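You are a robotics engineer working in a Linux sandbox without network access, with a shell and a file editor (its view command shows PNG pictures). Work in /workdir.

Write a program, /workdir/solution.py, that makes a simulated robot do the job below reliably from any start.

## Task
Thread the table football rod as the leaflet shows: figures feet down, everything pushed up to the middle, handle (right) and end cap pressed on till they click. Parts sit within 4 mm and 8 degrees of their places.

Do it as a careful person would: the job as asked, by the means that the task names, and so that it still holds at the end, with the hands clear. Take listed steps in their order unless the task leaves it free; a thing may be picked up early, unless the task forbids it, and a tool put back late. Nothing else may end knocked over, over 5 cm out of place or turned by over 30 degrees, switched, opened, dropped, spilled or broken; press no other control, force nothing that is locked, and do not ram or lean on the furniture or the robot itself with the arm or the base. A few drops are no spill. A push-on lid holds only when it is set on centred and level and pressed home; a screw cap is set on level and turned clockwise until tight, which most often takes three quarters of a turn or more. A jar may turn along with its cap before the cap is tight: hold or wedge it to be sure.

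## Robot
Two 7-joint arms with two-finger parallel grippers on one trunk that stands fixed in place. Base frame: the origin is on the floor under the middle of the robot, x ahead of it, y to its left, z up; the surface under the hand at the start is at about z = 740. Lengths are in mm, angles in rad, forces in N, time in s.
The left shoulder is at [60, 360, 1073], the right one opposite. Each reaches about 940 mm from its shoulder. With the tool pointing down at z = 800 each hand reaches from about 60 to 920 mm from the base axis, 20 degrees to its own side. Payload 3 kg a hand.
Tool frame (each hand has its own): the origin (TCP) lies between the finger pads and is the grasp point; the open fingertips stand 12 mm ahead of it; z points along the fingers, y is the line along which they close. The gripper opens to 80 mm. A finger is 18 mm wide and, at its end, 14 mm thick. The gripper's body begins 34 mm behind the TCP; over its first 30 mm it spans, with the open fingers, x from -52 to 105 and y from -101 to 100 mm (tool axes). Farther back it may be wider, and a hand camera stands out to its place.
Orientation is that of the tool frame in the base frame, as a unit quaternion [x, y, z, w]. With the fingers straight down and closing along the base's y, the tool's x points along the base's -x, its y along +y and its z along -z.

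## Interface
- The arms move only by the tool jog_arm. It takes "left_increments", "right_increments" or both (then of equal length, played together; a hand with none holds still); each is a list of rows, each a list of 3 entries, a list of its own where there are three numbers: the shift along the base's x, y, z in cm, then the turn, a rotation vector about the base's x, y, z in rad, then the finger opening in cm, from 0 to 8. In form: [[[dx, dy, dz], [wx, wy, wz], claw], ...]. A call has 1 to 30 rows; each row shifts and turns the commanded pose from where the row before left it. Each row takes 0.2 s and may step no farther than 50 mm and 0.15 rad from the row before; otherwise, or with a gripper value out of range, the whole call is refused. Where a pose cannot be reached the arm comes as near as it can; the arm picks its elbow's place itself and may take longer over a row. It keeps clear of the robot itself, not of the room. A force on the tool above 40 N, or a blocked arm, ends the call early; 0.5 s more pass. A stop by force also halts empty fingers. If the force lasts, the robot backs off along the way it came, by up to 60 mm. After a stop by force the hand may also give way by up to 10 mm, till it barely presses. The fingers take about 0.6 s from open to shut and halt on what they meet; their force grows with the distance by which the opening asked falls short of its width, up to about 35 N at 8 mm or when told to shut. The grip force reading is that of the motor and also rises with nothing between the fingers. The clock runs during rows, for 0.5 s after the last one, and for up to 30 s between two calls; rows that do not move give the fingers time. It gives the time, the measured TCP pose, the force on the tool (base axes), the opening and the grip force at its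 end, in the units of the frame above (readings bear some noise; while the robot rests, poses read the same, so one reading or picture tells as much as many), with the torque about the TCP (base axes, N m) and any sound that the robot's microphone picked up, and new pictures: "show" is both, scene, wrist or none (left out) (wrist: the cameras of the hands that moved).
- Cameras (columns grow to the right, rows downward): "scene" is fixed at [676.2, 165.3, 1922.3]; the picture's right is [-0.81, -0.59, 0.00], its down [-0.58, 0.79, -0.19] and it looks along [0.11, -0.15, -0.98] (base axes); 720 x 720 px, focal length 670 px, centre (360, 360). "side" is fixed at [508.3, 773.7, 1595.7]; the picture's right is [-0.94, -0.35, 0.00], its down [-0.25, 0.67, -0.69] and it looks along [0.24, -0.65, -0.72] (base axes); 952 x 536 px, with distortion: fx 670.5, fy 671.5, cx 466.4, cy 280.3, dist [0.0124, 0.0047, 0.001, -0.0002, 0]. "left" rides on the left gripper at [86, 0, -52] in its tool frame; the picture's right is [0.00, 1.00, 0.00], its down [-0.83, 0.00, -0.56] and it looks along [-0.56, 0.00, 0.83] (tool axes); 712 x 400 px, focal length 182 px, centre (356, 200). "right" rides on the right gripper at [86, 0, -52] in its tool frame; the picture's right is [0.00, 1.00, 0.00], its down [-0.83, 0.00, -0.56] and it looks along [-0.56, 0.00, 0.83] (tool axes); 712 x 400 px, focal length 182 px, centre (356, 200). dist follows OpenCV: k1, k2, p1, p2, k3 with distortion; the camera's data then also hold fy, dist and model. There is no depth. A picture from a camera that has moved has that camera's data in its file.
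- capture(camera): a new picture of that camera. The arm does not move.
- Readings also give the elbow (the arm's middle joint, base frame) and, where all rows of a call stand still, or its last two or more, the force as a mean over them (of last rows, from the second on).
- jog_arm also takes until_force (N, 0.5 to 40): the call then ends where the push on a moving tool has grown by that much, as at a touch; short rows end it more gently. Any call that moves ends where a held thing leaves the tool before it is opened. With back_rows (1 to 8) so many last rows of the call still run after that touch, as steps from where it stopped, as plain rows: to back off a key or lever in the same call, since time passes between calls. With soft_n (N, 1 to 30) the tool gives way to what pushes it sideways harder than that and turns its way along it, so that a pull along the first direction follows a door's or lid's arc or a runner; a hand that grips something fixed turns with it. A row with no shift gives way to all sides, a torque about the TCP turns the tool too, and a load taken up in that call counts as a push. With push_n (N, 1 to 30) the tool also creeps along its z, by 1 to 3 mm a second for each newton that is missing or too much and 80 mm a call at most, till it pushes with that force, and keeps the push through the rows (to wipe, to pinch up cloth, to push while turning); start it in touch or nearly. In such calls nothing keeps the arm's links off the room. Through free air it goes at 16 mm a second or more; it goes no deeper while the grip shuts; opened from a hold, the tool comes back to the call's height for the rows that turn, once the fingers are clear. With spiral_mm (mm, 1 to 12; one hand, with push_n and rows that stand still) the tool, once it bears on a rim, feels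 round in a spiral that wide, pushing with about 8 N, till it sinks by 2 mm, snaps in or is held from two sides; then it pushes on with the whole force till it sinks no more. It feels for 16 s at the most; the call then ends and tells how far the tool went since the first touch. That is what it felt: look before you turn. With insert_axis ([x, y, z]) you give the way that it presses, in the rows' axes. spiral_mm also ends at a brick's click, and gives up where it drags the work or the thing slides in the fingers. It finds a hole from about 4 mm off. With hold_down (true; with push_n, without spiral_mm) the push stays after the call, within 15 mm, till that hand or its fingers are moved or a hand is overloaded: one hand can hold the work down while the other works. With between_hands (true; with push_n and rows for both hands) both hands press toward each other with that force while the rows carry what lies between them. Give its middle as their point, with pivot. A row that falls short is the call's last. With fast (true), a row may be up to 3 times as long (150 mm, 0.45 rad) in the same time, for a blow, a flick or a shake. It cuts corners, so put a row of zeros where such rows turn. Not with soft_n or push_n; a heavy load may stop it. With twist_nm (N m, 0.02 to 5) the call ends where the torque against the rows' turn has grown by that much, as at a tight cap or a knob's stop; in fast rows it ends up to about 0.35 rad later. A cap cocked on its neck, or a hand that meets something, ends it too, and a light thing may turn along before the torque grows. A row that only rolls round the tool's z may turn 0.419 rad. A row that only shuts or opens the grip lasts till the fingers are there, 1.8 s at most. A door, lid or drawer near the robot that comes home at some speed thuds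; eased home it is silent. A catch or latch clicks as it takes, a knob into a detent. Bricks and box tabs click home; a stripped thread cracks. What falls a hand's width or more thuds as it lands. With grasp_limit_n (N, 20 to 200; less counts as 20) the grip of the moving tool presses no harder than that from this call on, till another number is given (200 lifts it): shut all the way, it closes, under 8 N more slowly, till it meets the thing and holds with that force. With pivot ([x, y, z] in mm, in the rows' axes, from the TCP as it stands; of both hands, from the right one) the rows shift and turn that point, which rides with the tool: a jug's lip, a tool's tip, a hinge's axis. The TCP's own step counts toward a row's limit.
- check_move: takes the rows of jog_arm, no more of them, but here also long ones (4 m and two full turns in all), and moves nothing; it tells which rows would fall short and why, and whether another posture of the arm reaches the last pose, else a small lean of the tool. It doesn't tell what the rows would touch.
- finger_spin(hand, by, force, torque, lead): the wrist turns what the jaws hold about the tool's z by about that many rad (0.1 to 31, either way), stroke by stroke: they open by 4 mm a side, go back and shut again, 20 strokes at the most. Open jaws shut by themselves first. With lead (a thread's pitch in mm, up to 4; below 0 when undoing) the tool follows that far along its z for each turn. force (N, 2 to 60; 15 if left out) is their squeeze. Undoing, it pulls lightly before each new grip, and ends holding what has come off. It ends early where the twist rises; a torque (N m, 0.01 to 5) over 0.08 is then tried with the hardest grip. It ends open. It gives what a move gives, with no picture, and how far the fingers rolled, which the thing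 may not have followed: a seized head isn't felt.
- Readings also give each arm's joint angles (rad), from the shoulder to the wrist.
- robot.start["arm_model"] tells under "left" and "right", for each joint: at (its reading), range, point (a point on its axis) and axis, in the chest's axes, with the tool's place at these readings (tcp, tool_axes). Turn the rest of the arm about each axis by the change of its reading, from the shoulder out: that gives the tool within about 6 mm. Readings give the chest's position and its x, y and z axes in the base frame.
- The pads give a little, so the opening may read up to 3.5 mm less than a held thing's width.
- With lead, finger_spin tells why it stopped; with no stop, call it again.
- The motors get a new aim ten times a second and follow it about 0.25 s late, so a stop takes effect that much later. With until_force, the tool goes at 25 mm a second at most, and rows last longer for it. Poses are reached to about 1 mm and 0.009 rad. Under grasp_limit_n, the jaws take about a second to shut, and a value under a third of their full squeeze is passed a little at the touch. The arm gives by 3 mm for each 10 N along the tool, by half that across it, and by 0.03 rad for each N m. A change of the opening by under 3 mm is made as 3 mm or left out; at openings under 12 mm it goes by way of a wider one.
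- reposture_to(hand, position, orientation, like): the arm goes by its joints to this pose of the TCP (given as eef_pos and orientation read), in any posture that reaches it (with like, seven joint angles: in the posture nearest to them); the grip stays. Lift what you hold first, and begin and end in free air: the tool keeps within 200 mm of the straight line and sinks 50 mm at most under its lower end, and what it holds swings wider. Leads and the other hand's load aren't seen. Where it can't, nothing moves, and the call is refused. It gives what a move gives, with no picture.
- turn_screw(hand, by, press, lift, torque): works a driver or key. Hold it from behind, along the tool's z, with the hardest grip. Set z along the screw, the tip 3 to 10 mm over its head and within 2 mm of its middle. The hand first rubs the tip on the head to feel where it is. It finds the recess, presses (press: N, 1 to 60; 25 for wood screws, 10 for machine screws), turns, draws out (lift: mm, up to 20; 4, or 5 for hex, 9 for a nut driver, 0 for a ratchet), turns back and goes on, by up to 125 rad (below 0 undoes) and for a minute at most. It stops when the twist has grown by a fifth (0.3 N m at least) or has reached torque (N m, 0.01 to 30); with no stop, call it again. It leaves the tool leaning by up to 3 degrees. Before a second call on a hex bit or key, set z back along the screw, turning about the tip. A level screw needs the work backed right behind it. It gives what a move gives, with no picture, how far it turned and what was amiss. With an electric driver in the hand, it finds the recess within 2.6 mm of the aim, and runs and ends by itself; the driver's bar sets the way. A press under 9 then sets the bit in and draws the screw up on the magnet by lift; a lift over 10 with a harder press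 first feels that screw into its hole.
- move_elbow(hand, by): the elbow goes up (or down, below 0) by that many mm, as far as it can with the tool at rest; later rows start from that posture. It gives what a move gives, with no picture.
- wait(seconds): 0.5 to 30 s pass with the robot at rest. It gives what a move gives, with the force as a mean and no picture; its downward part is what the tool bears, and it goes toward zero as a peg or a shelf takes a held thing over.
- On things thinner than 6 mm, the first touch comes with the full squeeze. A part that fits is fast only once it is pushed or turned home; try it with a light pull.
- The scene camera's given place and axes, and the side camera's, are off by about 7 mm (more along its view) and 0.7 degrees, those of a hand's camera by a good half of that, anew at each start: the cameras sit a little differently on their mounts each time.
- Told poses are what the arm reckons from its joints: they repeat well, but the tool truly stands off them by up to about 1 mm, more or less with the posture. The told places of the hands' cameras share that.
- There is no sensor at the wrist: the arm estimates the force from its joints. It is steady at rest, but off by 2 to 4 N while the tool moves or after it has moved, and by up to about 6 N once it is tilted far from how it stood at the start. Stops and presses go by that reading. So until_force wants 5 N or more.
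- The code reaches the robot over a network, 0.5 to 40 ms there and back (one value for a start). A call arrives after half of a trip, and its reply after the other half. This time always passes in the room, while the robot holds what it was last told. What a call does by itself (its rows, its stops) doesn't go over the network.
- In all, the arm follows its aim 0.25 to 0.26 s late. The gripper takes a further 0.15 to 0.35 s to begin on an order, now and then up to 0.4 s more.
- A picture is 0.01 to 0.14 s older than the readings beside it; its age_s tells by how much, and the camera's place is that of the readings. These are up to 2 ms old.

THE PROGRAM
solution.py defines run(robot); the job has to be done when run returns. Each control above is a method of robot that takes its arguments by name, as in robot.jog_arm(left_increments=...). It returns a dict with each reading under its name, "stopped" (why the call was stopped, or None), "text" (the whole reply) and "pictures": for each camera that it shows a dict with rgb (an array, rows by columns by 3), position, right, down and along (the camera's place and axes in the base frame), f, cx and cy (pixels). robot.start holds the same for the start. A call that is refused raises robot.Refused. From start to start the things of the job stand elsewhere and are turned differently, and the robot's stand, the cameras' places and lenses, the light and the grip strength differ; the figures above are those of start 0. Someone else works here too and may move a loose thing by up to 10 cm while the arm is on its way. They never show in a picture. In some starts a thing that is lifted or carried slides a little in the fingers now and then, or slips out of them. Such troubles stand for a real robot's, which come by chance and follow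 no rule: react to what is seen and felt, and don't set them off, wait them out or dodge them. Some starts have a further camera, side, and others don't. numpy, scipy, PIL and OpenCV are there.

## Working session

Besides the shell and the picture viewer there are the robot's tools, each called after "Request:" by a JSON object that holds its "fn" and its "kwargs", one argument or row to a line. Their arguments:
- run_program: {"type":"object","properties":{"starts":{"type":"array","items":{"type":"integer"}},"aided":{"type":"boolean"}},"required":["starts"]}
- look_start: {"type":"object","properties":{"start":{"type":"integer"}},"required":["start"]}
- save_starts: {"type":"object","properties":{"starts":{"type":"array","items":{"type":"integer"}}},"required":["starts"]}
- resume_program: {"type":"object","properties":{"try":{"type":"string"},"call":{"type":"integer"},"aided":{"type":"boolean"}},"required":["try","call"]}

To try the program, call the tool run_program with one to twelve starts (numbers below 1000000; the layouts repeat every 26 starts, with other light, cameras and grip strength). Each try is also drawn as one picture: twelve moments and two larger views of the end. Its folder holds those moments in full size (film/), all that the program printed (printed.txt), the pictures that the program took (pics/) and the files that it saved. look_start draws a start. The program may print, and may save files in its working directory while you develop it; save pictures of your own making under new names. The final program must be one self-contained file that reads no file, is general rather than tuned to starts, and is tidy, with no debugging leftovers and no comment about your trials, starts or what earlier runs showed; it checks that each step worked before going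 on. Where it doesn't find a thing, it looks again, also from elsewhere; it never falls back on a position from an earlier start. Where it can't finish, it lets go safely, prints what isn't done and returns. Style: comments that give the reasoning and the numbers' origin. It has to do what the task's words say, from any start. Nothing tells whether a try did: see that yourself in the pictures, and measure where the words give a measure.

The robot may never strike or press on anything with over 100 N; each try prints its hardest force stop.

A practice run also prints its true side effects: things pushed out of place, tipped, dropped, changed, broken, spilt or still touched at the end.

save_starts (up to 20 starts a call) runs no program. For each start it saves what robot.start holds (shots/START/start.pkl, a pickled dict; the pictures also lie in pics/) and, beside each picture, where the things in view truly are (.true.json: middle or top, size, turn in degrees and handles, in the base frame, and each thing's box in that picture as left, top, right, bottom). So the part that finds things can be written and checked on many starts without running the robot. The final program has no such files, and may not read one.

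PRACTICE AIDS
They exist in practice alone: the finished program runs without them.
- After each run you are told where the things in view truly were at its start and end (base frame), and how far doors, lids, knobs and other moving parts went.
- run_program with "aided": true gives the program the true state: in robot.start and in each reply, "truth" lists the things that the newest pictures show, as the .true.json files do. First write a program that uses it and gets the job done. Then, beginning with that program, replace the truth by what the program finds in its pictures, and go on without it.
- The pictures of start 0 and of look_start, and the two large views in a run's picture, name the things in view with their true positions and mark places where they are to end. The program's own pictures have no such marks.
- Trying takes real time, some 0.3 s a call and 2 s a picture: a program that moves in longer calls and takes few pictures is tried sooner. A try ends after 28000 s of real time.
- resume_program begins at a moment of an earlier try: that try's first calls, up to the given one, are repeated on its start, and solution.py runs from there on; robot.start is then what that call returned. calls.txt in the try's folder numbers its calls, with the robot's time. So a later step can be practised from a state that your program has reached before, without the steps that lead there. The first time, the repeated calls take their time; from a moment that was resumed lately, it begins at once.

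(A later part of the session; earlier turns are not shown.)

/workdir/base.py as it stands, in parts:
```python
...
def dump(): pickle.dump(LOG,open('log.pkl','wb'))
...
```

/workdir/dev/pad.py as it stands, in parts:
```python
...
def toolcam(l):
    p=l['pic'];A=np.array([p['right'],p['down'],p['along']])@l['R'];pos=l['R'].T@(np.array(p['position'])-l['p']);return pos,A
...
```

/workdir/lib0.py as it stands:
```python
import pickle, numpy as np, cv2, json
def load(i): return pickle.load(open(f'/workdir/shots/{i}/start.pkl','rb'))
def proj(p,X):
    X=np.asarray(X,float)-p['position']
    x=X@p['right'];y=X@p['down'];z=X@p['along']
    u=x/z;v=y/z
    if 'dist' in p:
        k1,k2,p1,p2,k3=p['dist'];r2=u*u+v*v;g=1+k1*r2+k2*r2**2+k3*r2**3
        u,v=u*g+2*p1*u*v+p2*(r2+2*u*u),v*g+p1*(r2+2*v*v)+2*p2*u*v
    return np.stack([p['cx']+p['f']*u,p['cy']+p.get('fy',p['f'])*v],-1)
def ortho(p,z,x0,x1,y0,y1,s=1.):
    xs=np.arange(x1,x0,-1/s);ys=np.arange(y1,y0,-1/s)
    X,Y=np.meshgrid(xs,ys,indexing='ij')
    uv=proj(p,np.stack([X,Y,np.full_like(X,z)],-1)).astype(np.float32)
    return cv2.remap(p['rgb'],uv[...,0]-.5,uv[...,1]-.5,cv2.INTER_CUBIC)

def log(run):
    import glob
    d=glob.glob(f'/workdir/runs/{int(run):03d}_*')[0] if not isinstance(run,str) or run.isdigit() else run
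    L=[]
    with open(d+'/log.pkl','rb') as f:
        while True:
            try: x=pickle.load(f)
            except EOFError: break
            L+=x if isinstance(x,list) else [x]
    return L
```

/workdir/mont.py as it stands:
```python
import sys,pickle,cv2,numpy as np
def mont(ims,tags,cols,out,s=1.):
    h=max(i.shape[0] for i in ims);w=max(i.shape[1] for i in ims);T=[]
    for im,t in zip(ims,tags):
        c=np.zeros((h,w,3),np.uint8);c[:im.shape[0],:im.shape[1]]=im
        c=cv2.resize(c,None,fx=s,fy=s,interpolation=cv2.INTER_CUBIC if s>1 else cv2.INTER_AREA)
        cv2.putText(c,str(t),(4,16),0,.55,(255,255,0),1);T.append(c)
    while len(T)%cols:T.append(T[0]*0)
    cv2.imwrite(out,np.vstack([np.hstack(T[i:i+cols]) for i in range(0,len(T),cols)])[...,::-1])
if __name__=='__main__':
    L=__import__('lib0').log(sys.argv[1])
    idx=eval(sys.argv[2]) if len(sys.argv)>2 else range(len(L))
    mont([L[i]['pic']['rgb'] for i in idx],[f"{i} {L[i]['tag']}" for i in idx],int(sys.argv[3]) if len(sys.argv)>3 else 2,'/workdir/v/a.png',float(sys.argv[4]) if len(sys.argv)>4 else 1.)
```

View /workdir/v/a.png

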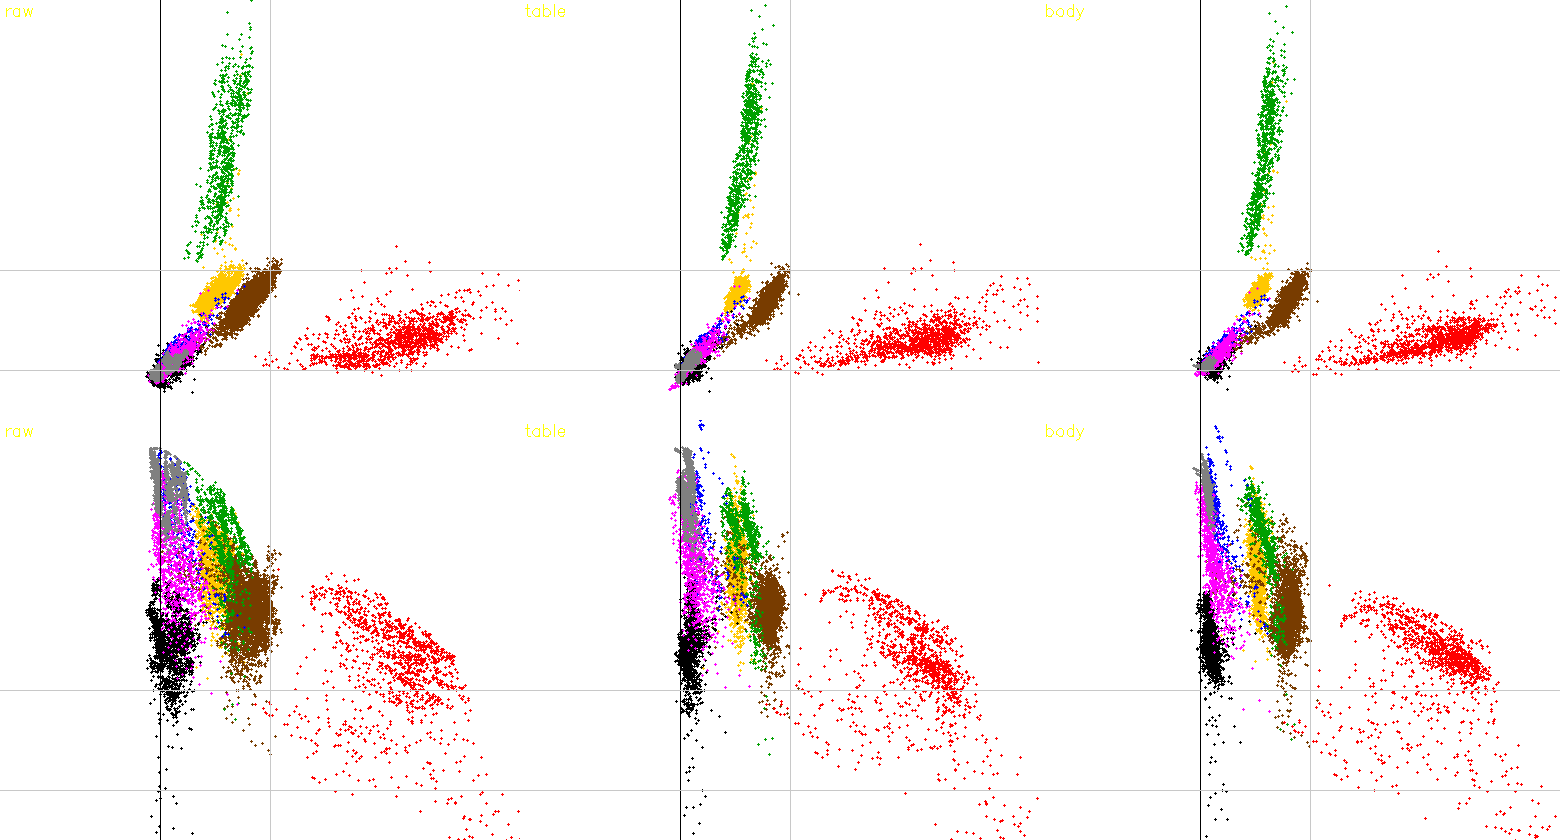

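```bash
cd /workdir/dev && cat > v0.py <<'EOF'
import sys;sys.path.insert(0,'/workdir')
from lib0 import *
from scipy.spatial.transform import Rotation as Rot
np.set_printoptions(precision=1,suppress=True,linewidth=200)
Z=np.array([0,0,1.])
def frame(t,k):
    P=np.array([x['centre'] for x in t[8*k:8*k+8]])
    ax=(P[5]-P[0])+(P[7]-P[1]);ax[2]=0;ax/=np.linalg.norm(ax);n=np.array([-ax[1],ax[0],0])*(1 if k==0 else -1);o=P[0]*[1,1,0]
    return o,ax,n
def lathe(*prof):
    a=np.linspace(0,2*np.pi,20,endpoint=False)
    rings=[np.c_[np.full(20,x),r*np.cos(a),r*np.sin(a)] for x,r in prof]
    return np.vstack(rings)
def box(x,y,z): return np.array([(a,b,c) for a in x for b in y for c in z],float)
SH={'tube':[lathe((-58,10.5),(58,10.5))],'bumper':[lathe((-11,14.5),(11,14.5))],'bearing':[lathe((-15,17.5),(-10,17.5)),lathe((-10,13),(10,13)),lathe((10,17.5),(15,17.5))],'washer':[lathe((-2.5,15.5),(2.5,15.5))],'spring':[lathe((-20,10.5),(20,10.5))]}
class V:
    def __init__(s,pic):
        s.A=np.array([pic['right'],pic['down'],pic['along']]);s.p=np.array(pic['position']);s.f=pic['f'];s.c=np.array([pic['cx'],pic['cy']]);s.rgb=pic['rgb']
        g=np.log(cv2.GaussianBlur(s.rgb.astype(np.float32),(0,0),.6)+6);u=g[...,0]-g[...,1];v=g[...,1]-g[...,2]
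        u-=np.median(u[392:,200:500]);v-=np.median(v[392:,200:500])
        c=lambda x:np.clip(x,-1,1)
        s.m={'red':c((u-v-.27)/.12),'yellow':c((v-u-.3)/.12),'grey':c((.33-abs(u)-abs(v))/.15),'tan':c((v-1.2*u+.01)/.06)*(abs(u)+abs(v)>.35)}
    def proj(s,X,cal=np.zeros(6)):
        c=((X-s.p)@s.A.T-cal[:3])@Rot.from_rotvec(cal[3:]/100).as_matrix()
        return s.c+s.f*c[...,:2]/np.maximum(c[...,2:],5)
    def score(s,solids,col,cal):
        P=[s.proj(x,cal) for x in solids];al=np.vstack(P);lo=np.clip(np.floor(al.min(0)).astype(int)-1,0,[711,254]);hi=np.clip(np.ceil(al.max(0)).astype(int)+1,lo+1,[712,255])
        m=np.zeros((hi-lo)[::-1]*4,np.uint8)
        for p in P: cv2.fillConvexPoly(m,cv2.convexHull(np.round(((p-lo)*4-.5)*16).astype(np.int32)),255,8,4)
        m=cv2.resize(m,tuple(hi-lo),interpolation=cv2.INTER_AREA)
        return (m*s.m[col][lo[1]:hi[1],lo[0]:hi[0]]).sum()/255
def climb(f,n,steps=(2,1,.5,.25,.12),x=None):
    x=np.zeros(n) if x is None else np.array(x,float);b=f(x)
    for st in steps:
        for it in range(12):
            x0=x.copy()
            for i in range(n):
                for d in(st,-st):
                    y=x.copy();y[i]+=d;v=f(y)
                    if v>b: x,b=y,v;break
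            if (x==x0).all(): break
            y=2*x-x0;v=f(y)
            if v>b: x,b=y,v
    return x,b
def place(sol,c,a):
    R=np.c_[a,np.cross(Z,a),Z];return [p@R.T+c for p in sol]
if __name__=='__main__':
    CAL={}
    for run in ['/workdir/runs/016_start%d'%s for s in range(100,108)]:
        L=log(run)
        for k,h in enumerate(('right','left')):
            items=[];t0=[l for l in L if l['hand']==h and l['tag']=='hover 0'][0]['truth'];o,s,n=frame(t0,k)
            for l in L:
                if l['hand']!=h or l['tag'] not in('over2','board','hover 1','hover 3','hover 4','hover 5','hover 6','hover 7','held 4','held 6'): continue
                v=V(l['pic']);t=l['truth'][8*k:8*k+8];s_=frame(l['truth'],k)[1] if l['tag'] in('over2','board') else s
                for i,nm,col,z in((1,'tube','grey',758.5),(6,'bumper','grey',762.5),(7,'bearing','yellow',765.5)):
                    c=np.array(t[i]['centre'])
                    if c[2]>770: continue
                    c[2]=z;uv=v.proj(c)
                    if 20<uv[0]<690 and 5<uv[1]<240: items.append((v,place(SH[nm],c,s_),col))
            f=lambda x:sum(v.score(S,col,x) for v,S,col in items)-20*(x[3:]**2).sum()
            x,b=climb(f,6);CAL[run[-3:],h]=x;print(run[-3:],h,len(items),x,round(b))
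    pickle.dump(CAL,open('cal.pkl','wb'))
EOF
time python3 v0.py
```

```text
100 right 14 [-1.4 -5.5  2.5 -0.5  0.  -0.5] 25526
100 left 15 [-1.3 -1.3  5.2  0.5 -0.1  0. ] 30317
101 right 12 [-4.9  1.6  2.4 -0.5  0.5  0.1] 22934
101 left 15 [ 1.   4.  -3.   1.2 -0.6 -0.1] 27127
102 right 12 [-2.6  0.8 -6.5 -0.2  0.   0.8] 19592
102 left 14 [-3.2  0.5  4.4  0.   0.4  0. ] 27857
103 right 12 [ 1.  -1.2  4.  -0.1 -0.5  0.5] 22693
103 left 15 [ 0.4 -2.8 -4.8 -1.1 -0.9  0.2] 25098
104 right 15 [ 0.1 -3.7 -1.5 -0.1  0.4  0.2] 26943
104 left 13 [ 2.6  1.   4.9  1.6 -0.1  0.5] 26254
105 right 13 [ 1.   3.  -5.4 -1.6 -0.4  0.9] 23616
105 left 11 [-0.  -3.4 -0.8  0.  -0.2  0.8] 23757
106 right 14 [-1.4  0.4  4.  -2.   0.   1.1] 25264
106 left 14 [-0.2  0.6  5.8  0.   0.  -0.1] 28642
107 right 9 [ 5.4  2.2  4.2 -1.   0.5 -0.5] 21446
107 left 12 [ 2.3  3.1 -1.7 -0.8 -1.5  0.3] 21459
real	0m4.492s
user	0m4.477s
sys	0m0.184s
```

```bash
cd /workdir/dev && sed -i 's|            x,b=climb(f,6);CAL|            T=np.eye(6);T[1,3]=1.5;T[0,4]=-1.5;x=np.zeros(6)\n            for rep in range(3):\n                Q=np.linalg.qr(np.random.default_rng(rep).normal(size=(6,6)))[0] if rep==1 else np.eye(6);M=T@np.diag([1,1,1,.3,.3,.3])@Q\n                y,b=climb(lambda y:f(x+M@y),6);x=x+M@y\n            CAL|' v0.py && python3 v0.py && cat > pad3.py <<'EOF'
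from v0 import *
from mont import mont
CAL=pickle.load(open('cal.pkl','rb'))
A0=np.array([[0,1,0],[-np.cos(np.radians(34.2)),0,-np.sin(np.radians(34.2))],[-np.sin(np.radians(34.2)),0,np.cos(np.radians(34.2))]])
d=load(0);p=d['pictures']['left'];R=Rot.from_quat(d['left_orientation']).as_matrix();A0=np.array([p['right'],p['down'],p['along']])@R;P0=R.T@(np.array(p['position'])-d['left_eef_pos']);print(A0*1000,P0)
acc=[[],[]]
for (s,h),cal in CAL.items():
    l=[l for l in log('/workdir/runs/016_start'+s) if l['hand']==h and l['tag']=='over2'][0];v=V(l['pic']);v.A=A0;v.p=P0
    for sg in(-1,1):
        y,z=np.meshgrid(np.arange(30,70,.1),np.arange(20,-20,-.1));uv=v.proj(np.dstack([0*y+9,sg*y,z]),cal).astype('f')-.5
        acc[0].append(cv2.remap(v.rgb,uv[...,0],uv[...,1],cv2.INTER_LINEAR))
        y,x=np.meshgrid(np.arange(30,70,.1),np.arange(20,-20,-.1));uv=v.proj(np.dstack([x,sg*y,0*y-12]),cal).astype('f')-.5
        acc[1].append(cv2.remap(v.rgb,uv[...,0],uv[...,1],cv2.INTER_LINEAR))
ims=[np.median(a,0).astype('uint8') for a in acc]+[acc[0][0],acc[0][5]]
for im in ims:
    for i in range(0,400,50): im[i,::4]=(0,255,0);im[::4,i]=(0,255,0)
mont(ims,['side y30..70 z20..-20','back','a','b'],4,'/workdir/v/a.png')
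EOF
python3 pad3.py
```

```text
100 right 14 [-0.9 -6.6  2.5 -1.1 -0.3 -0.5] 25627
100 left 15 [-0.7 -0.6  5.5  0.9 -0.4 -0. ] 30381
101 right 12 [-4.6  1.4  2.3 -0.7  0.3  0.1] 22939
101 left 15 [ 1.1  4.7 -2.6  1.6 -0.8 -0.1] 27170
102 right 12 [-1.9 -0.5 -6.7 -1.  -0.4  0.5] 19652
102 left 14 [-3.3  0.6  4.2 -0.1  0.4  0.1] 27857
103 right 12 [ 1.3 -1.6  4.  -0.3 -0.7  0.4] 22704
103 left 15 [ 0.8 -4.6 -4.5 -2.1 -1.1  0.2] 25254
104 right 15 [-0.1 -4.5 -1.3 -0.4  0.5  0.5] 26980
104 left 13 [ 2.9  1.4  4.9  1.8 -0.2  0.4] 26282
105 right 13 [ 0.7  3.8 -5.  -1.1 -0.2  0.9] 23649
105 left 11 [ 0.6 -2.7 -0.5  0.4 -0.6  0.7] 23801
106 right 14 [-1.6 -0.4  4.3 -2.4  0.1  1.2] 25281
106 left 14 [ 0.2  0.7  5.9  0.2 -0.2 -0.3] 28676
107 right 9 [ 6.   3.   4.5 -0.4  0.1 -0.3] 21533
107 left 12 [ 2.4  2.4 -2.  -1.3 -1.6  0.4] 21491
[[   0.5 1000.    -0.7]
 [-826.7    0.1 -562.7]
 [-562.7    0.9  826.7]] [ 84.7  -0.9 -51.3]
```

View /workdir/v/a.png

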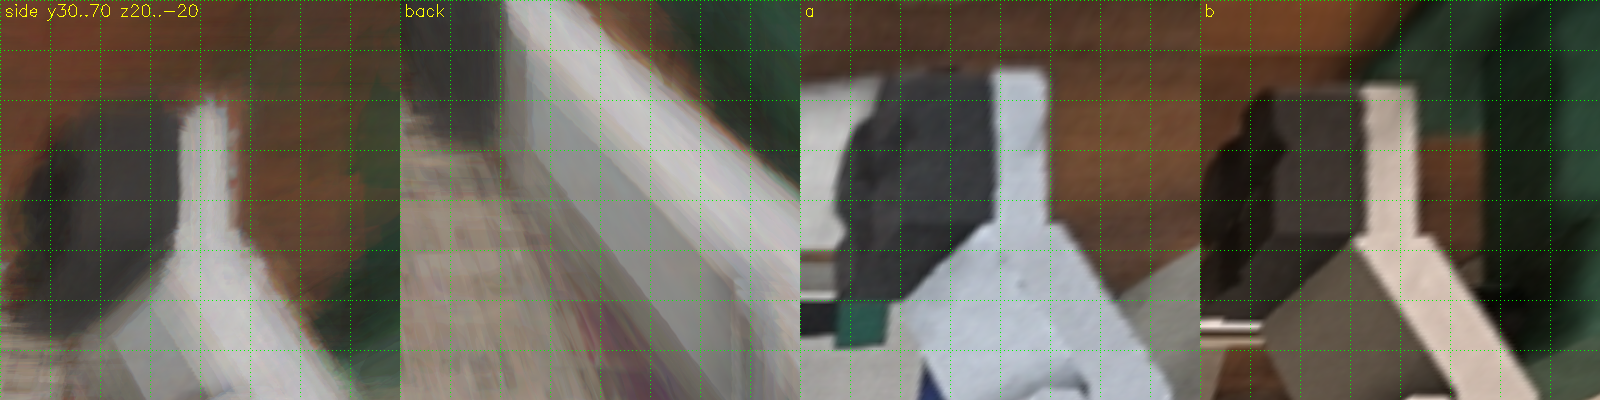

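```bash
cd /workdir/dev && cat > pad4.py <<'EOF'
from v0 import *
import pad
for i in range(6):
    d=load(i)
    for h in('left','right'):
        p=d['pictures'][h];R=Rot.from_quat(d[h+'_orientation']).as_matrix();print(R.T@(np.array(p['position'])-d[h+'_eef_pos']),(np.array(p['along'])@R*1000),end=' | ')
    print()
L=log('/workdir/runs/016_start100')
print(np.array([pad.toolcam(l)[0] for l in L if l['pic']['f']<200])[::4].T)
CAL=pickle.load(open('cal.pkl','rb'))
A0=np.array([[0,1,0],[-.8267,0,-.5627],[-.5627,0,.8267]])
pad.toolcam=lambda l:(np.array([86,0,-52.]),A0)
Ls={s:log(f'/workdir/runs/016_start{s}') for s in range(100,108)}
for G in ((9,9,-3.5,12),):
    M=[];C=[]
    for s,L in Ls.items():
        for h in('right','left'):
            o=[pad.cal([l for l in L if l['hand']==h and l['tag']==t][0],G) for t in('over','over2','hover 1','hover 7')]
            c=CAL[str(s),h];eff=c[:3]+np.array([c[4],-c[3],0])
            print(s,h,*[f'{A0@d}{c:.2f}' for d,c in o],eff)
EOF
python3 pad4.py
```

```text
[ 84.7  -0.9 -51.3] [-562.7    0.9  826.7] | [ 86.4   0.4 -52.4] [-563.3    0.5  826.3] | 
[ 84.4   0.4 -51.3] [-562.     1.5  827.1] | [ 86.4   0.4 -52.5] [-562.1    1.3  827. ] | 
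[ 84.1  -0.2 -51. ] [-562.7   -0.7  826.7] | [ 86.    0.4 -52.4] [-562.7   -0.4  826.6] | 
[ 88.2  -0.4 -51.6] [-560.7    2.3  828. ] | [ 86.4  -0.1 -52.1] [-561.     3.   827.8] | 
[ 88.6  -0.6 -51.4] [-562.4   -0.1  826.9] | [ 86.2   0.  -52.5] [-562.4    0.5  826.8] | 
[ 85.1  -0.7 -51.5] [-563.3   -0.2  826.2] | [ 86.5   0.4 -52. ] [-563.4    0.2  826.2] | 
[[ 86.7  86.7  86.2  85.9  86.2  85.9  86.1  85.7  88.4  88.3  88.4  88.4  88.2]
 [  0.2  -0.    0.4  -0.    0.3   0.4   0.3   2.1   0.9   0.6   1.1   0.9   0.6]
 [-52.5 -52.  -52.5 -52.6 -52.4 -52.3 -52.3 -51.2 -51.6 -51.5 -51.8 -51.2 -51.1]]
100 right [-1.5 -3.7  1.7]0.77 [-1.5 -3.7  1.7]0.77 [-1.6 -3.4  1.4]0.59 [-1.5 -3.5  1.5]0.67 [-1.2 -5.5  2.5]
100 left [-0.9 -3.8  4.4]0.86 [-0.9 -3.8  4.4]0.83 [-0.8 -3.4  4.1]0.83 [-0.8 -3.5  4.2]0.86 [-1.1 -1.5  5.5]
101 right [-3.8  2.5  0.6]0.81 [-3.8  2.5  0.6]0.82 [-3.8  2.8  0.1]0.62 [-3.8  2.7  0.4]0.65 [-4.2  2.   2.3]
101 left [ 1.1  0.1 -3.4]0.90 [ 1.2  0.1 -3.4]0.89 [ 1.3  0.4 -3.7]0.82 [ 1.3  0.3 -3.7]0.87 [ 0.3  3.  -2.6]
102 right [-1.3  1.3 -6.9]0.88 [-1.3  1.3 -7. ]0.89 [-1.1  2.  -7.1]0.73 [-1.2  1.7 -7.2]0.78 [-2.3  0.5 -6.7]
102 left [-1.7  0.2  6.2]0.84 [-1.7  0.2  6.2]0.83 [-1.7  0.6  5.9]0.83 [-1.6  0.4  6. ]0.83 [-2.9  0.6  4.2]
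103 right [ 0.7 -1.4  3. ]0.80 [ 0.7 -1.4  3. ]0.81 [ 0.9 -0.9  2.3]0.64 [ 0.8 -1.3  2.4]0.66 [ 0.6 -1.3  4. ]
103 left [-1.7 -1.8 -3.3]0.84 [-1.7 -1.8 -3.2]0.83 [-1.5 -1.6 -3.6]0.78 [-1.5 -1.6 -3.4]0.82 [-0.3 -2.5 -4.5]
104 right [ 1.2 -3.5 -1.2]0.87 [ 1.2 -3.5 -1.3]0.90 [ 1.1 -3.  -1.4]0.69 [ 1.1 -3.3 -1.3]0.67 [ 0.4 -4.1 -1.3]
104 left [ 3.7 -2.6  4.9]0.75 [ 3.7 -2.7  5. ]0.73 [ 3.9 -2.1  4.4]0.75 [ 3.9 -2.4  4.6]0.77 [ 2.7 -0.4  4.9]
105 right [ 0.1  4.1 -4.6]0.80 [ 0.1  4.1 -4.6]0.82 [ 0.2  4.7 -4.8]0.66 [ 0.1  4.4 -4.5]0.69 [ 0.5  4.9 -5. ]
105 left [ 0.7 -3.8  1.2]0.91 [ 0.7 -3.8  1.2]0.89 [ 0.9 -3.1  1.2]0.83 [ 0.9 -3.6  1.2]0.91 [ 0.  -3.1 -0.5]
106 right [-1.1  3.   3.9]0.77 [-1.1  3.   3.9]0.78 [-1.1  3.7  3.3]0.67 [-1.1  3.3  3.6]0.69 [-1.4  2.   4.3]
106 left [ 0.5 -0.6  6.2]0.86 [ 0.5 -0.6  6.2]0.86 [ 0.6 -0.3  5.8]0.83 [ 0.6 -0.4  5.9]0.87 [-0.   0.5  5.9]
107 right [5.6 3.9 2.8]0.87 [5.6 3.9 2.8]0.87 [5.6 4.4 2.4]0.68 [5.6 4.3 2.4]0.71 [6.  3.4 4.5]
107 left [-2.   2.9 -1.4]0.70 [-2.   2.9 -1.4]0.68 [-1.7  3.3 -2. ]0.69 [-1.7  3.1 -1.7]0.69 [ 0.8  3.7 -2. ]
```

```bash
cd /workdir/dev && cat > shape.py <<'EOF'
from v0 import *
import pad
from mont import mont
A0=np.array([[0,1,0],[-.8267,0,-.5627],[-.5627,0,.8267]])
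pad.toolcam=lambda l:(np.array([86,0,-52.]),A0)
def view(l,d=None):
    if d is None: d=pad.cal(l,(9,9,-3.5,12))[0]
    v=V(l['pic']);v.p=l['p']+l['R']@(np.array([86,0,-52])+d);return v
def rect(v,c,e1,e2,w=60,h=60,s=3.3):
    a,b=np.meshgrid(np.arange(-w,w,1/s),np.arange(h,-h,-1/s));uv=v.proj(c+a[...,None]*e1+b[...,None]*e2).astype('f')-.5
    im=(255*(cv2.remap(v.rgb,uv[...,0],uv[...,1],cv2.INTER_CUBIC)/255.)**.7).astype('uint8')
    for i in range(0,2*w,10): im[int(i*s),::5]=(0,255,0);im[::5,int(i*s)]=(0,255,0)
    return im
ims=[]
L=log('8');l=L[7];v=view(l);t=l['truth'];X=np.array([1.,0,0]);Y=np.array([0,1.,0])
ims.append(rect(v,np.array([691,-46,800]),Y,Z))
v=view(L[8]);c=np.array([691,-246,763.5]);d=c-v.p;e=np.cross(Y,d);e/=np.linalg.norm(e);ims.append(rect(v,c,-Y,e*np.sign(e[2])))
v=view(L[12]);s=np.array([np.sin(np.radians(-5.1)),np.cos(np.radians(5.1)),0]);c=np.array([712,134,759.7])+262*s;d=c-v.p;e=np.cross(s,d);e/=np.linalg.norm(e);ims.append(rect(v,c,s,e*np.sign(e[2])))
L=log('/workdir/runs/016_start106');l=L[39];q=l['truth'][8];print(q);a=np.radians(q['yaw']);e=np.array([np.cos(a),np.sin(a),0]);ims.append(rect(view(l),np.array(q['centre']),np.cross(e,Z),e))
l=L[7];q=l['truth'][0];print(q);a=np.radians(q['yaw']);e=np.array([np.cos(a),np.sin(a),0]);ims.append(rect(view(l),np.array(q['centre']),e,np.cross(Z,e)))
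L=log('/workdir/runs/016_start103');l=[l for l in L if l['tag']=='hover 0'][0];q=l['truth'][0];ims.append(rect(view(l),np.array(q['centre']),X,Z))
for h in ('right','left'):
    l=[l for l in L if l['tag']=='hover 8' and l['hand']==h][0];l0=[l for l in L if l['tag']=='hover 0' and l['hand']==h][0];o,s,n=frame(l0['truth'],h=='left');ims.append(rect(view(l),o+260*s+Z*(763.5 if h=='right' else 759.7),s,n))
mont(ims,['fig front','handle','cap','fig side','fig back','fig end','handle','cap(260)'],4,'/workdir/v/a.png')
EOF
python3 shape.py
```

```text
{'name': 'football figure', 'centre': [750.0, 428.0, 752.0], 'size': [24.0, 26.0, 104.0], 'yaw': -114.0, 'tilt': 90, 'foot_top_z': [740.0, 764.0]}
{'name': 'football figure', 'centre': [729.0, -74.0, 754.0], 'size': [24.0, 26.0, 104.0], 'yaw': 40.0, 'tilt': 91, 'foot_top_z': [740.0, 767.0]}
```

View /workdir/v/a.png

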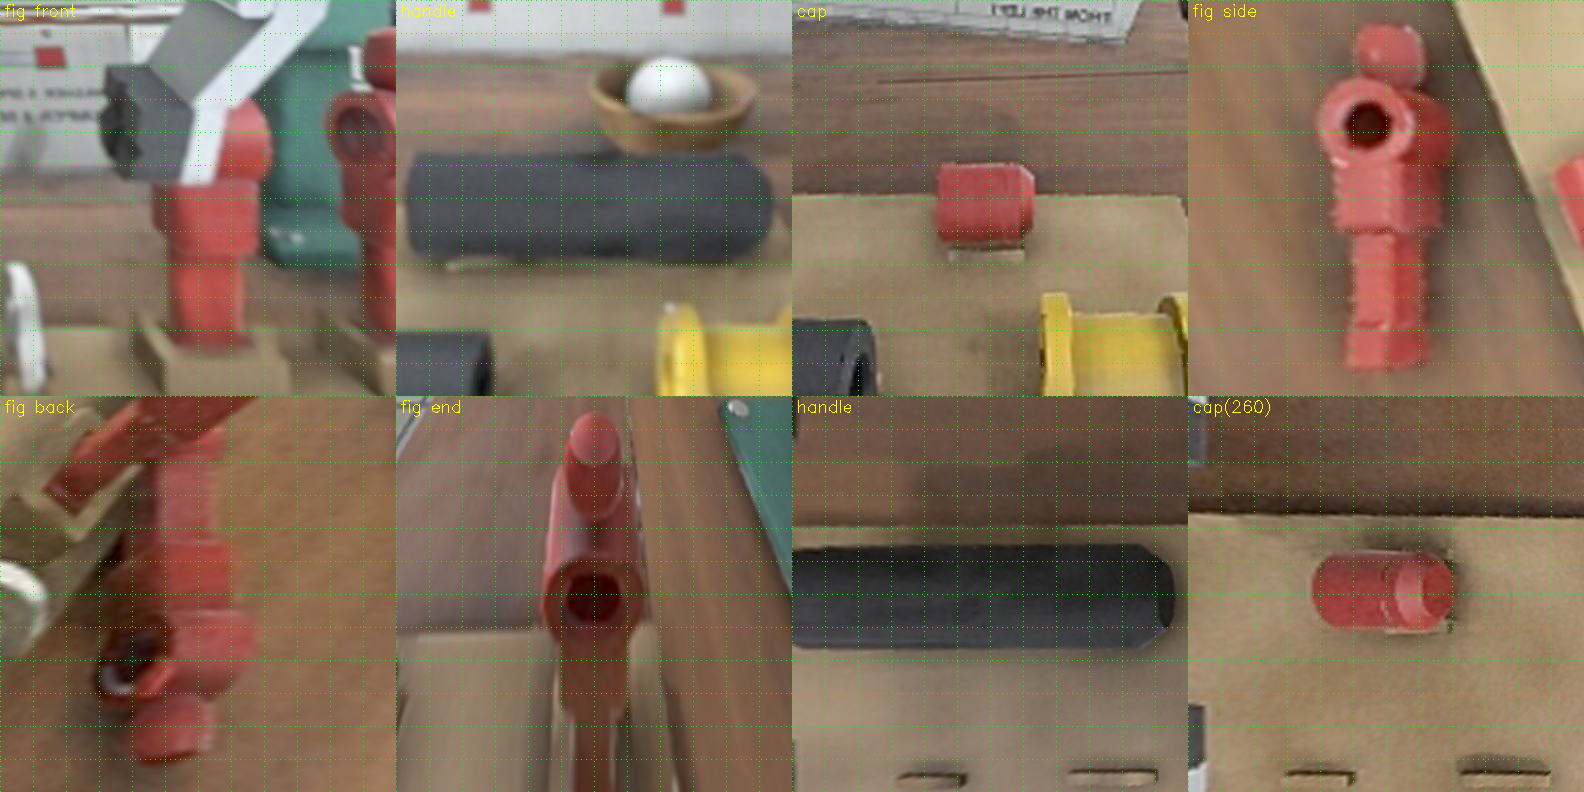

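```bash
cd /workdir; ls; ls dev runs; cat base.py; cat e8.py
```

```text
__pycache__
base.py
boards.pkl
crop.py
dev
e1.py
e2.py
e3.py
e4.py
e5.py
e6.py
e7.py
e8.py
e9.py
kin.py
lib0.py
mont.py
pics
runs
shots
solution.py
start0
v
dev:
cal.pkl
col.py
pad.py
pad2.py
pad3.py
pad4.py
shape.py
v0.py

runs:
003_start25
004_start0
005_start0
006_start1
007_start3
008_start3
009_start3
010_start3
011_start2
012_start25
013_start25
014_start25
015_start25
016_start100
016_start101
016_start102
016_start103
016_start104
016_start105
016_start106
016_start107
import numpy as np, pickle
from scipy.spatial.transform import Rotation as Rot
np.set_printoptions(precision=1,suppress=True,linewidth=200)
def ori(xdir_deg,pitch=0,roll=0):
    a=np.radians(xdir_deg); x=np.array([np.cos(a),np.sin(a),0]); z=np.array([0,0,-1.]); y=np.cross(z,x)
    R=np.c_[x,y,z]
    return R@Rot.from_euler('X',roll,degrees=True).as_matrix()@Rot.from_euler('Y',-pitch,degrees=True).as_matrix()
LOG=[]
STD={'time','left_eef_pos','left_orientation','left_contact_force','left_wrist_torque','left_gripper_width','left_grip_force','left_joint angles','left_elbow','right_eef_pos','right_orientation','right_contact_force','right_wrist_torque','right_gripper_width','right_grip_force','right_joint angles','right_elbow','chest position','chest axes','truth','pictures','text','stopped','left_mean force','right_mean force'}
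class Arm:
    def __init__(s,robot,h):
        s.r=robot;s.h=h;s.take(robot.start);s.g=s.w;s.c=s.p.copy();s.C=s.R.copy()
    def take(s,o):
        s.o=o;s.p=np.array(o[s.h+'_eef_pos']);s.R=Rot.from_quat(o[s.h+'_orientation']).as_matrix()
        s.f=np.array(o[s.h+'_contact_force']);s.w=o[s.h+'_gripper_width'];s.t=np.array(o[s.h+'_wrist_torque'])
    def go(s,p=None,R=None,g=None,step=40,n=1,tag='',still=0,**k):
        p=s.c if p is None else np.array(p,float);R=s.C if R is None else R
        if g is not None: s.g=g
        d=p-s.c;w=Rot.from_matrix(R@s.C.T).as_rotvec();G=float(np.clip(s.g/10,0,8))
        n=int(max(n,np.ceil(np.linalg.norm(d)/step),np.ceil(np.linalg.norm(w)/.13)))
        if n+still>30:
            m=(n+1)//2; o=s.go(s.c+d*m/n,Rot.from_rotvec(w*m/n).as_matrix()@s.C,step=step,**k)
            return o if o['stopped'] else s.go(p,R,step=step,tag=tag,still=still,**k)
        o=s.r.jog_arm(**{s.h+'_increments':[[list(d/n/10),list(w/n),G]]*n+[[[0,0,0],[0,0,0],G]]*still},**k);s.take(o)
        if not o['stopped']: s.c=p.copy();s.C=R
        elif "row's line" in o['stopped'] and d@d>0:
            u=(s.p-s.c)@d/(d@d);s.c=s.c+u*d;s.C=Rot.from_rotvec(w*u).as_matrix()@s.C
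        else: s.c=s.p.copy();s.C=s.R.copy()
        if tag or o['stopped']:
            ex=[l for l in o['text'].split('\n') if l.split(':')[0] not in STD and 'joints allow' not in l]
            print(f"{tag} t={o['time']:.1f} c={s.c} p={s.p} f={s.f} tq={np.round(s.t*100)} w={s.w} gf={o[s.h+'_grip_force']}",[e[:75] for e in ex])
        return o
    def sync(s): s.c=s.p.copy();s.C=s.R.copy()
    def snap(s,tag,cam=None):
        o=s.r.capture(camera=cam or s.h)
        pic=o['pictures'][cam or s.h]
        with open('log.pkl','ab') as f: pickle.dump(dict(tag=tag,pic=pic,p=s.p.copy(),R=s.R.copy(),w=s.w,hand=s.h,truth=o.get('truth')),f)
        return o.get('truth')
def dump(): pickle.dump(LOG,open('log.pkl','wb'))
def near(t,p):
    x=min(t,key=lambda x:np.linalg.norm(np.array(x['centre'])-p)); return x['name'],x['centre'],x['yaw'],x['tilt']
Z=np.array([0,0,1.])
def frame(t,k):
    P=np.array([x['centre'] for x in t[8*k:8*k+8]])
    ax=(P[5]-P[0])+(P[7]-P[1]);ax[2]=0;ax/=np.linalg.norm(ax);n=np.array([-ax[1],ax[0],0])*(1 if k==0 else -1);o=P[0]*[1,1,0]
    return o,ax,n
def az(v): return np.degrees(np.arctan2(v[1],v[0]))
def alltruth(a,tag):
    t=a.snap(tag,'scene'); return t
def drag(a,cur,new):
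    (o,s,n),(o2,s2,n2)=cur,new
    c=o+140*s-46*n;c2=o2+140*s2-46*n2
    c2=c2+(c2-c)/np.linalg.norm(c2-c)*7
    R=ori(az(-n),PITCH);R2=ori(az(-n2),PITCH)
    a.go([c[0]-20,c[1],900],R,g=80); a.go(c+[0,0,785],step=30)
    a.go(c+[0,0,752],step=4,until_force=6,tag='touch')
    w=Rot.from_matrix(R2@R.T).as_rotvec();N=int(max(np.ceil(np.linalg.norm(c2-c)/6),np.ceil(abs(w[2])/.025)))
    N=min(N,26)
    rows=[[[0,0,0],[0,0,0],8]]*4+[[list((c2-c)/N/10),list(w/N),8]]*N
    r=a.r.jog_arm(**{a.h+'_increments':rows},push_n=24);a.take(r);a.sync();print('drag',c,c2,a.p,a.f,a.t*100,np.degrees(Rot.from_matrix(a.R@R2.T).as_rotvec()),r['stopped'])
    a.go(a.c+[0,0,45],step=15,still=2);a.sync()
    a.go([a.c[0]-20,a.c[1],900],R2,still=2);a.sync()
PITCH=6
def half(robot,a,k):
    sg=-1 if k==0 else 1
    a.go([600,80+sg*200,1000],ori(180),still=1);t=a.snap('over')
    a.go([660,80+sg*240,930],ori(180),still=1);a.snap('over2')
    home=frame(t,k);o,s,n=home;mid=o+146*s-38*n
    s2=np.array([0,sg,0.]);n2=np.array([1.,0,0]);o2=np.array([682,mid[1]-sg*146,0])
    for it in range(3):
        o,s,n=frame(t,k);print('board',o,az(s))
        if max(o[0],(o+280*s)[0])<698: break
        drag(a,(o,s,n),(o2,s2,n2))
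        a.go([620,o2[1]+sg*146,950],ori(180),still=1);t=a.snap('board')
    tip=80+sg*400;Rr=ori(90*sg)
    a.go([700,tip,950],Rr,g=0);a.go([820,tip-sg*20,900],still=1);a.snap('rod');a.go([820,tip-sg*20,865],step=4,until_force=5,tag='top');a.go([820,tip-sg*20,920])
    a.go([680,tip,950])
    parts=[('fig',0,0,820,12,24,26),('tube',10,-76,758.5,23,116,21),('fig',60,0,820,12,24,26),('washer',115,0,763.5,2.5,5,31),('spring',160,-76,758.5,20,40,21),('washer',162,0,763.5,2.5,5,31),('bumper',229,-76,762.5,12,22,29),('bearing',302,-76,765.5,27,30,35)]
    parts.append(('handle',260,0,761.5,53,108,33) if k==0 else ('cap',266,0,759.7,19,30,24))
    y=58
    for i,(name,ss,nn,z,lead,L,D) in enumerate(parts):
        zg=824 if name=='fig' else 766.5;skip=False
        for rep in range(3):
            c=o+ss*s+nn*n
            a.go(c+[0,0,920 if i<3 else 880],ori(az(s)),g=D+16)
            a.go(c+[0,0,zg+(70 if name=='fig' else 60)],step=30,still=1);t=a.snap(f'hover {i}')
            if i==8 or len(t)<16: break
            loc=(35*s if name=='tube' else -12*s if name=='bearing' else -20*Z if name=='fig' else 0)
            e=c+Z*z+loc;q=t[8*k+i];err=np.array(q['centre'])-e
            if np.linalg.norm(err)<6: break
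            print('MOVED',k,i,err,q['yaw'],q['tilt'],[(x['centre'],x['yaw'],x['tilt']) for x in t[8*k:8*k+8]]);a.snap('moved','scene')
            if abs(err[2])>1.5 or rep==2: skip=True;break
            ya=np.radians(q['yaw']);s=np.array([np.cos(ya),np.sin(ya),0]);s*=np.sign(s[1])*sg;n=np.array([s[1],-s[0],0])*sg
            loc=(35*s if name=='tube' else -12*s if name=='bearing' else 0)
            o=(np.array(q['centre'])-loc-ss*s-nn*n)*[1,1,0]
            if (o+ss*s+nn*n)[0]>705: skip=True;break
        if skip: continue
        a.go(c+[0,0,zg+25],step=30); a.go(c+[0,0,zg],step=10,until_force=8,still=1)
        a.go(g=0,n=3,grasp_limit_n=20 if name=='bumper' else 200,tag='grip'); up=a.p[2]-z
        a.go(c+[0,0,zg+20],step=10); zc=935 if i<2 else 900 if i==2 else 865
        a.go(c+[0,0,zc])
        R=ori(90*sg,0,20 if name=='tube' and k==0 else 0);off=-R[:,2]*up
        def at(d): return np.array([820,80+sg*(d+lead),855])+off
        a.go([760,at(418)[1],zc],R); a.go(at(415),step=25,still=2);t=a.snap(f'held {i}')
        fix=np.zeros(3)
        if i<8 and len(t)==16:
            q=t[8*k+i];e=at(415-lead+L/2)-off-(20.5*Z if name=='fig' else 0);err=np.array(q['centre'])-e
            print('SLID' if np.linalg.norm(err)>2.9 else 'held',k,i,err,q['yaw'],q['tilt'],'w',a.w)
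            if 2.9<np.linalg.norm(err)<20: fix=-err
        if a.w<5:
            print('LOST',k,i);a.snap('lost','scene');a.go([700,at(418)[1],950],ori(180),g=80);a.snap('lost');continue
        off=off+fix
        if fix.any(): a.go(at(415),still=1)
        o_=a.go(at(380 if i<8 else 392),step=4,until_force=25 if name=='bumper' else 12,tag='thread')
        if o_['stopped']:
            print('STUCK',k,i);a.snap('stuck')
            r=robot.jog_arm(**{a.h+'_increments':[[[0,0,0],[0,0,0],0]]*2},push_n=10,spiral_mm=8,insert_axis=[0,-sg,0]);a.take(r);a.sync();print('SPIRAL',a.p,r['stopped'],r['text'][-300:]);a.snap('spiral')
            off=off+(a.p-at(400))*[1,0,1]
            o_=a.go(at(380),step=4,until_force=12,tag='thread2')
            if o_['stopped']: return False
        if i==8:
            for j in range(16):
                o_=a.go(a.c-[0,sg*6,0],step=3,tag='press',still=1)
                if o_['stopped'] or 'heard' in o_['text']: break
            a.snap('pressed')
        else:
            end=y if i else 190
            a.go(at(max(end+12,200-lead)),step=20,tag='slide')
            if i: a.go(at(end-6),step=5,until_force=8,tag=f'home {at(end)[1]}')
            y+=L
        a.go(g=D+14,n=3)
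        a.go(a.c-R[:,2]*70);
        if i in(2,7,8): a.snap(f'placed {i}')
        a.go([700,a.c[1],a.c[2]])
    a.go([620,o2[1]+sg*146,950],ori(180),still=1);a.snap('empty')
    if it: drag(a,(o,s,n),home)
    a.go([620,o2[1]+sg*146,950],ori(180),still=1);a.snap('back')
    a.go([450,sg*420,1050],ori(180))
    return True
def run(robot):
    a=Arm(robot,'right');b=Arm(robot,'left')
    b.go([450,420,1050],ori(180))
    half(robot,a,0) or a.go([450,-420,1050],ori(180),g=80)
    half(robot,b,1)
    b.snap('end','scene')
    print('\n'*1500)
```

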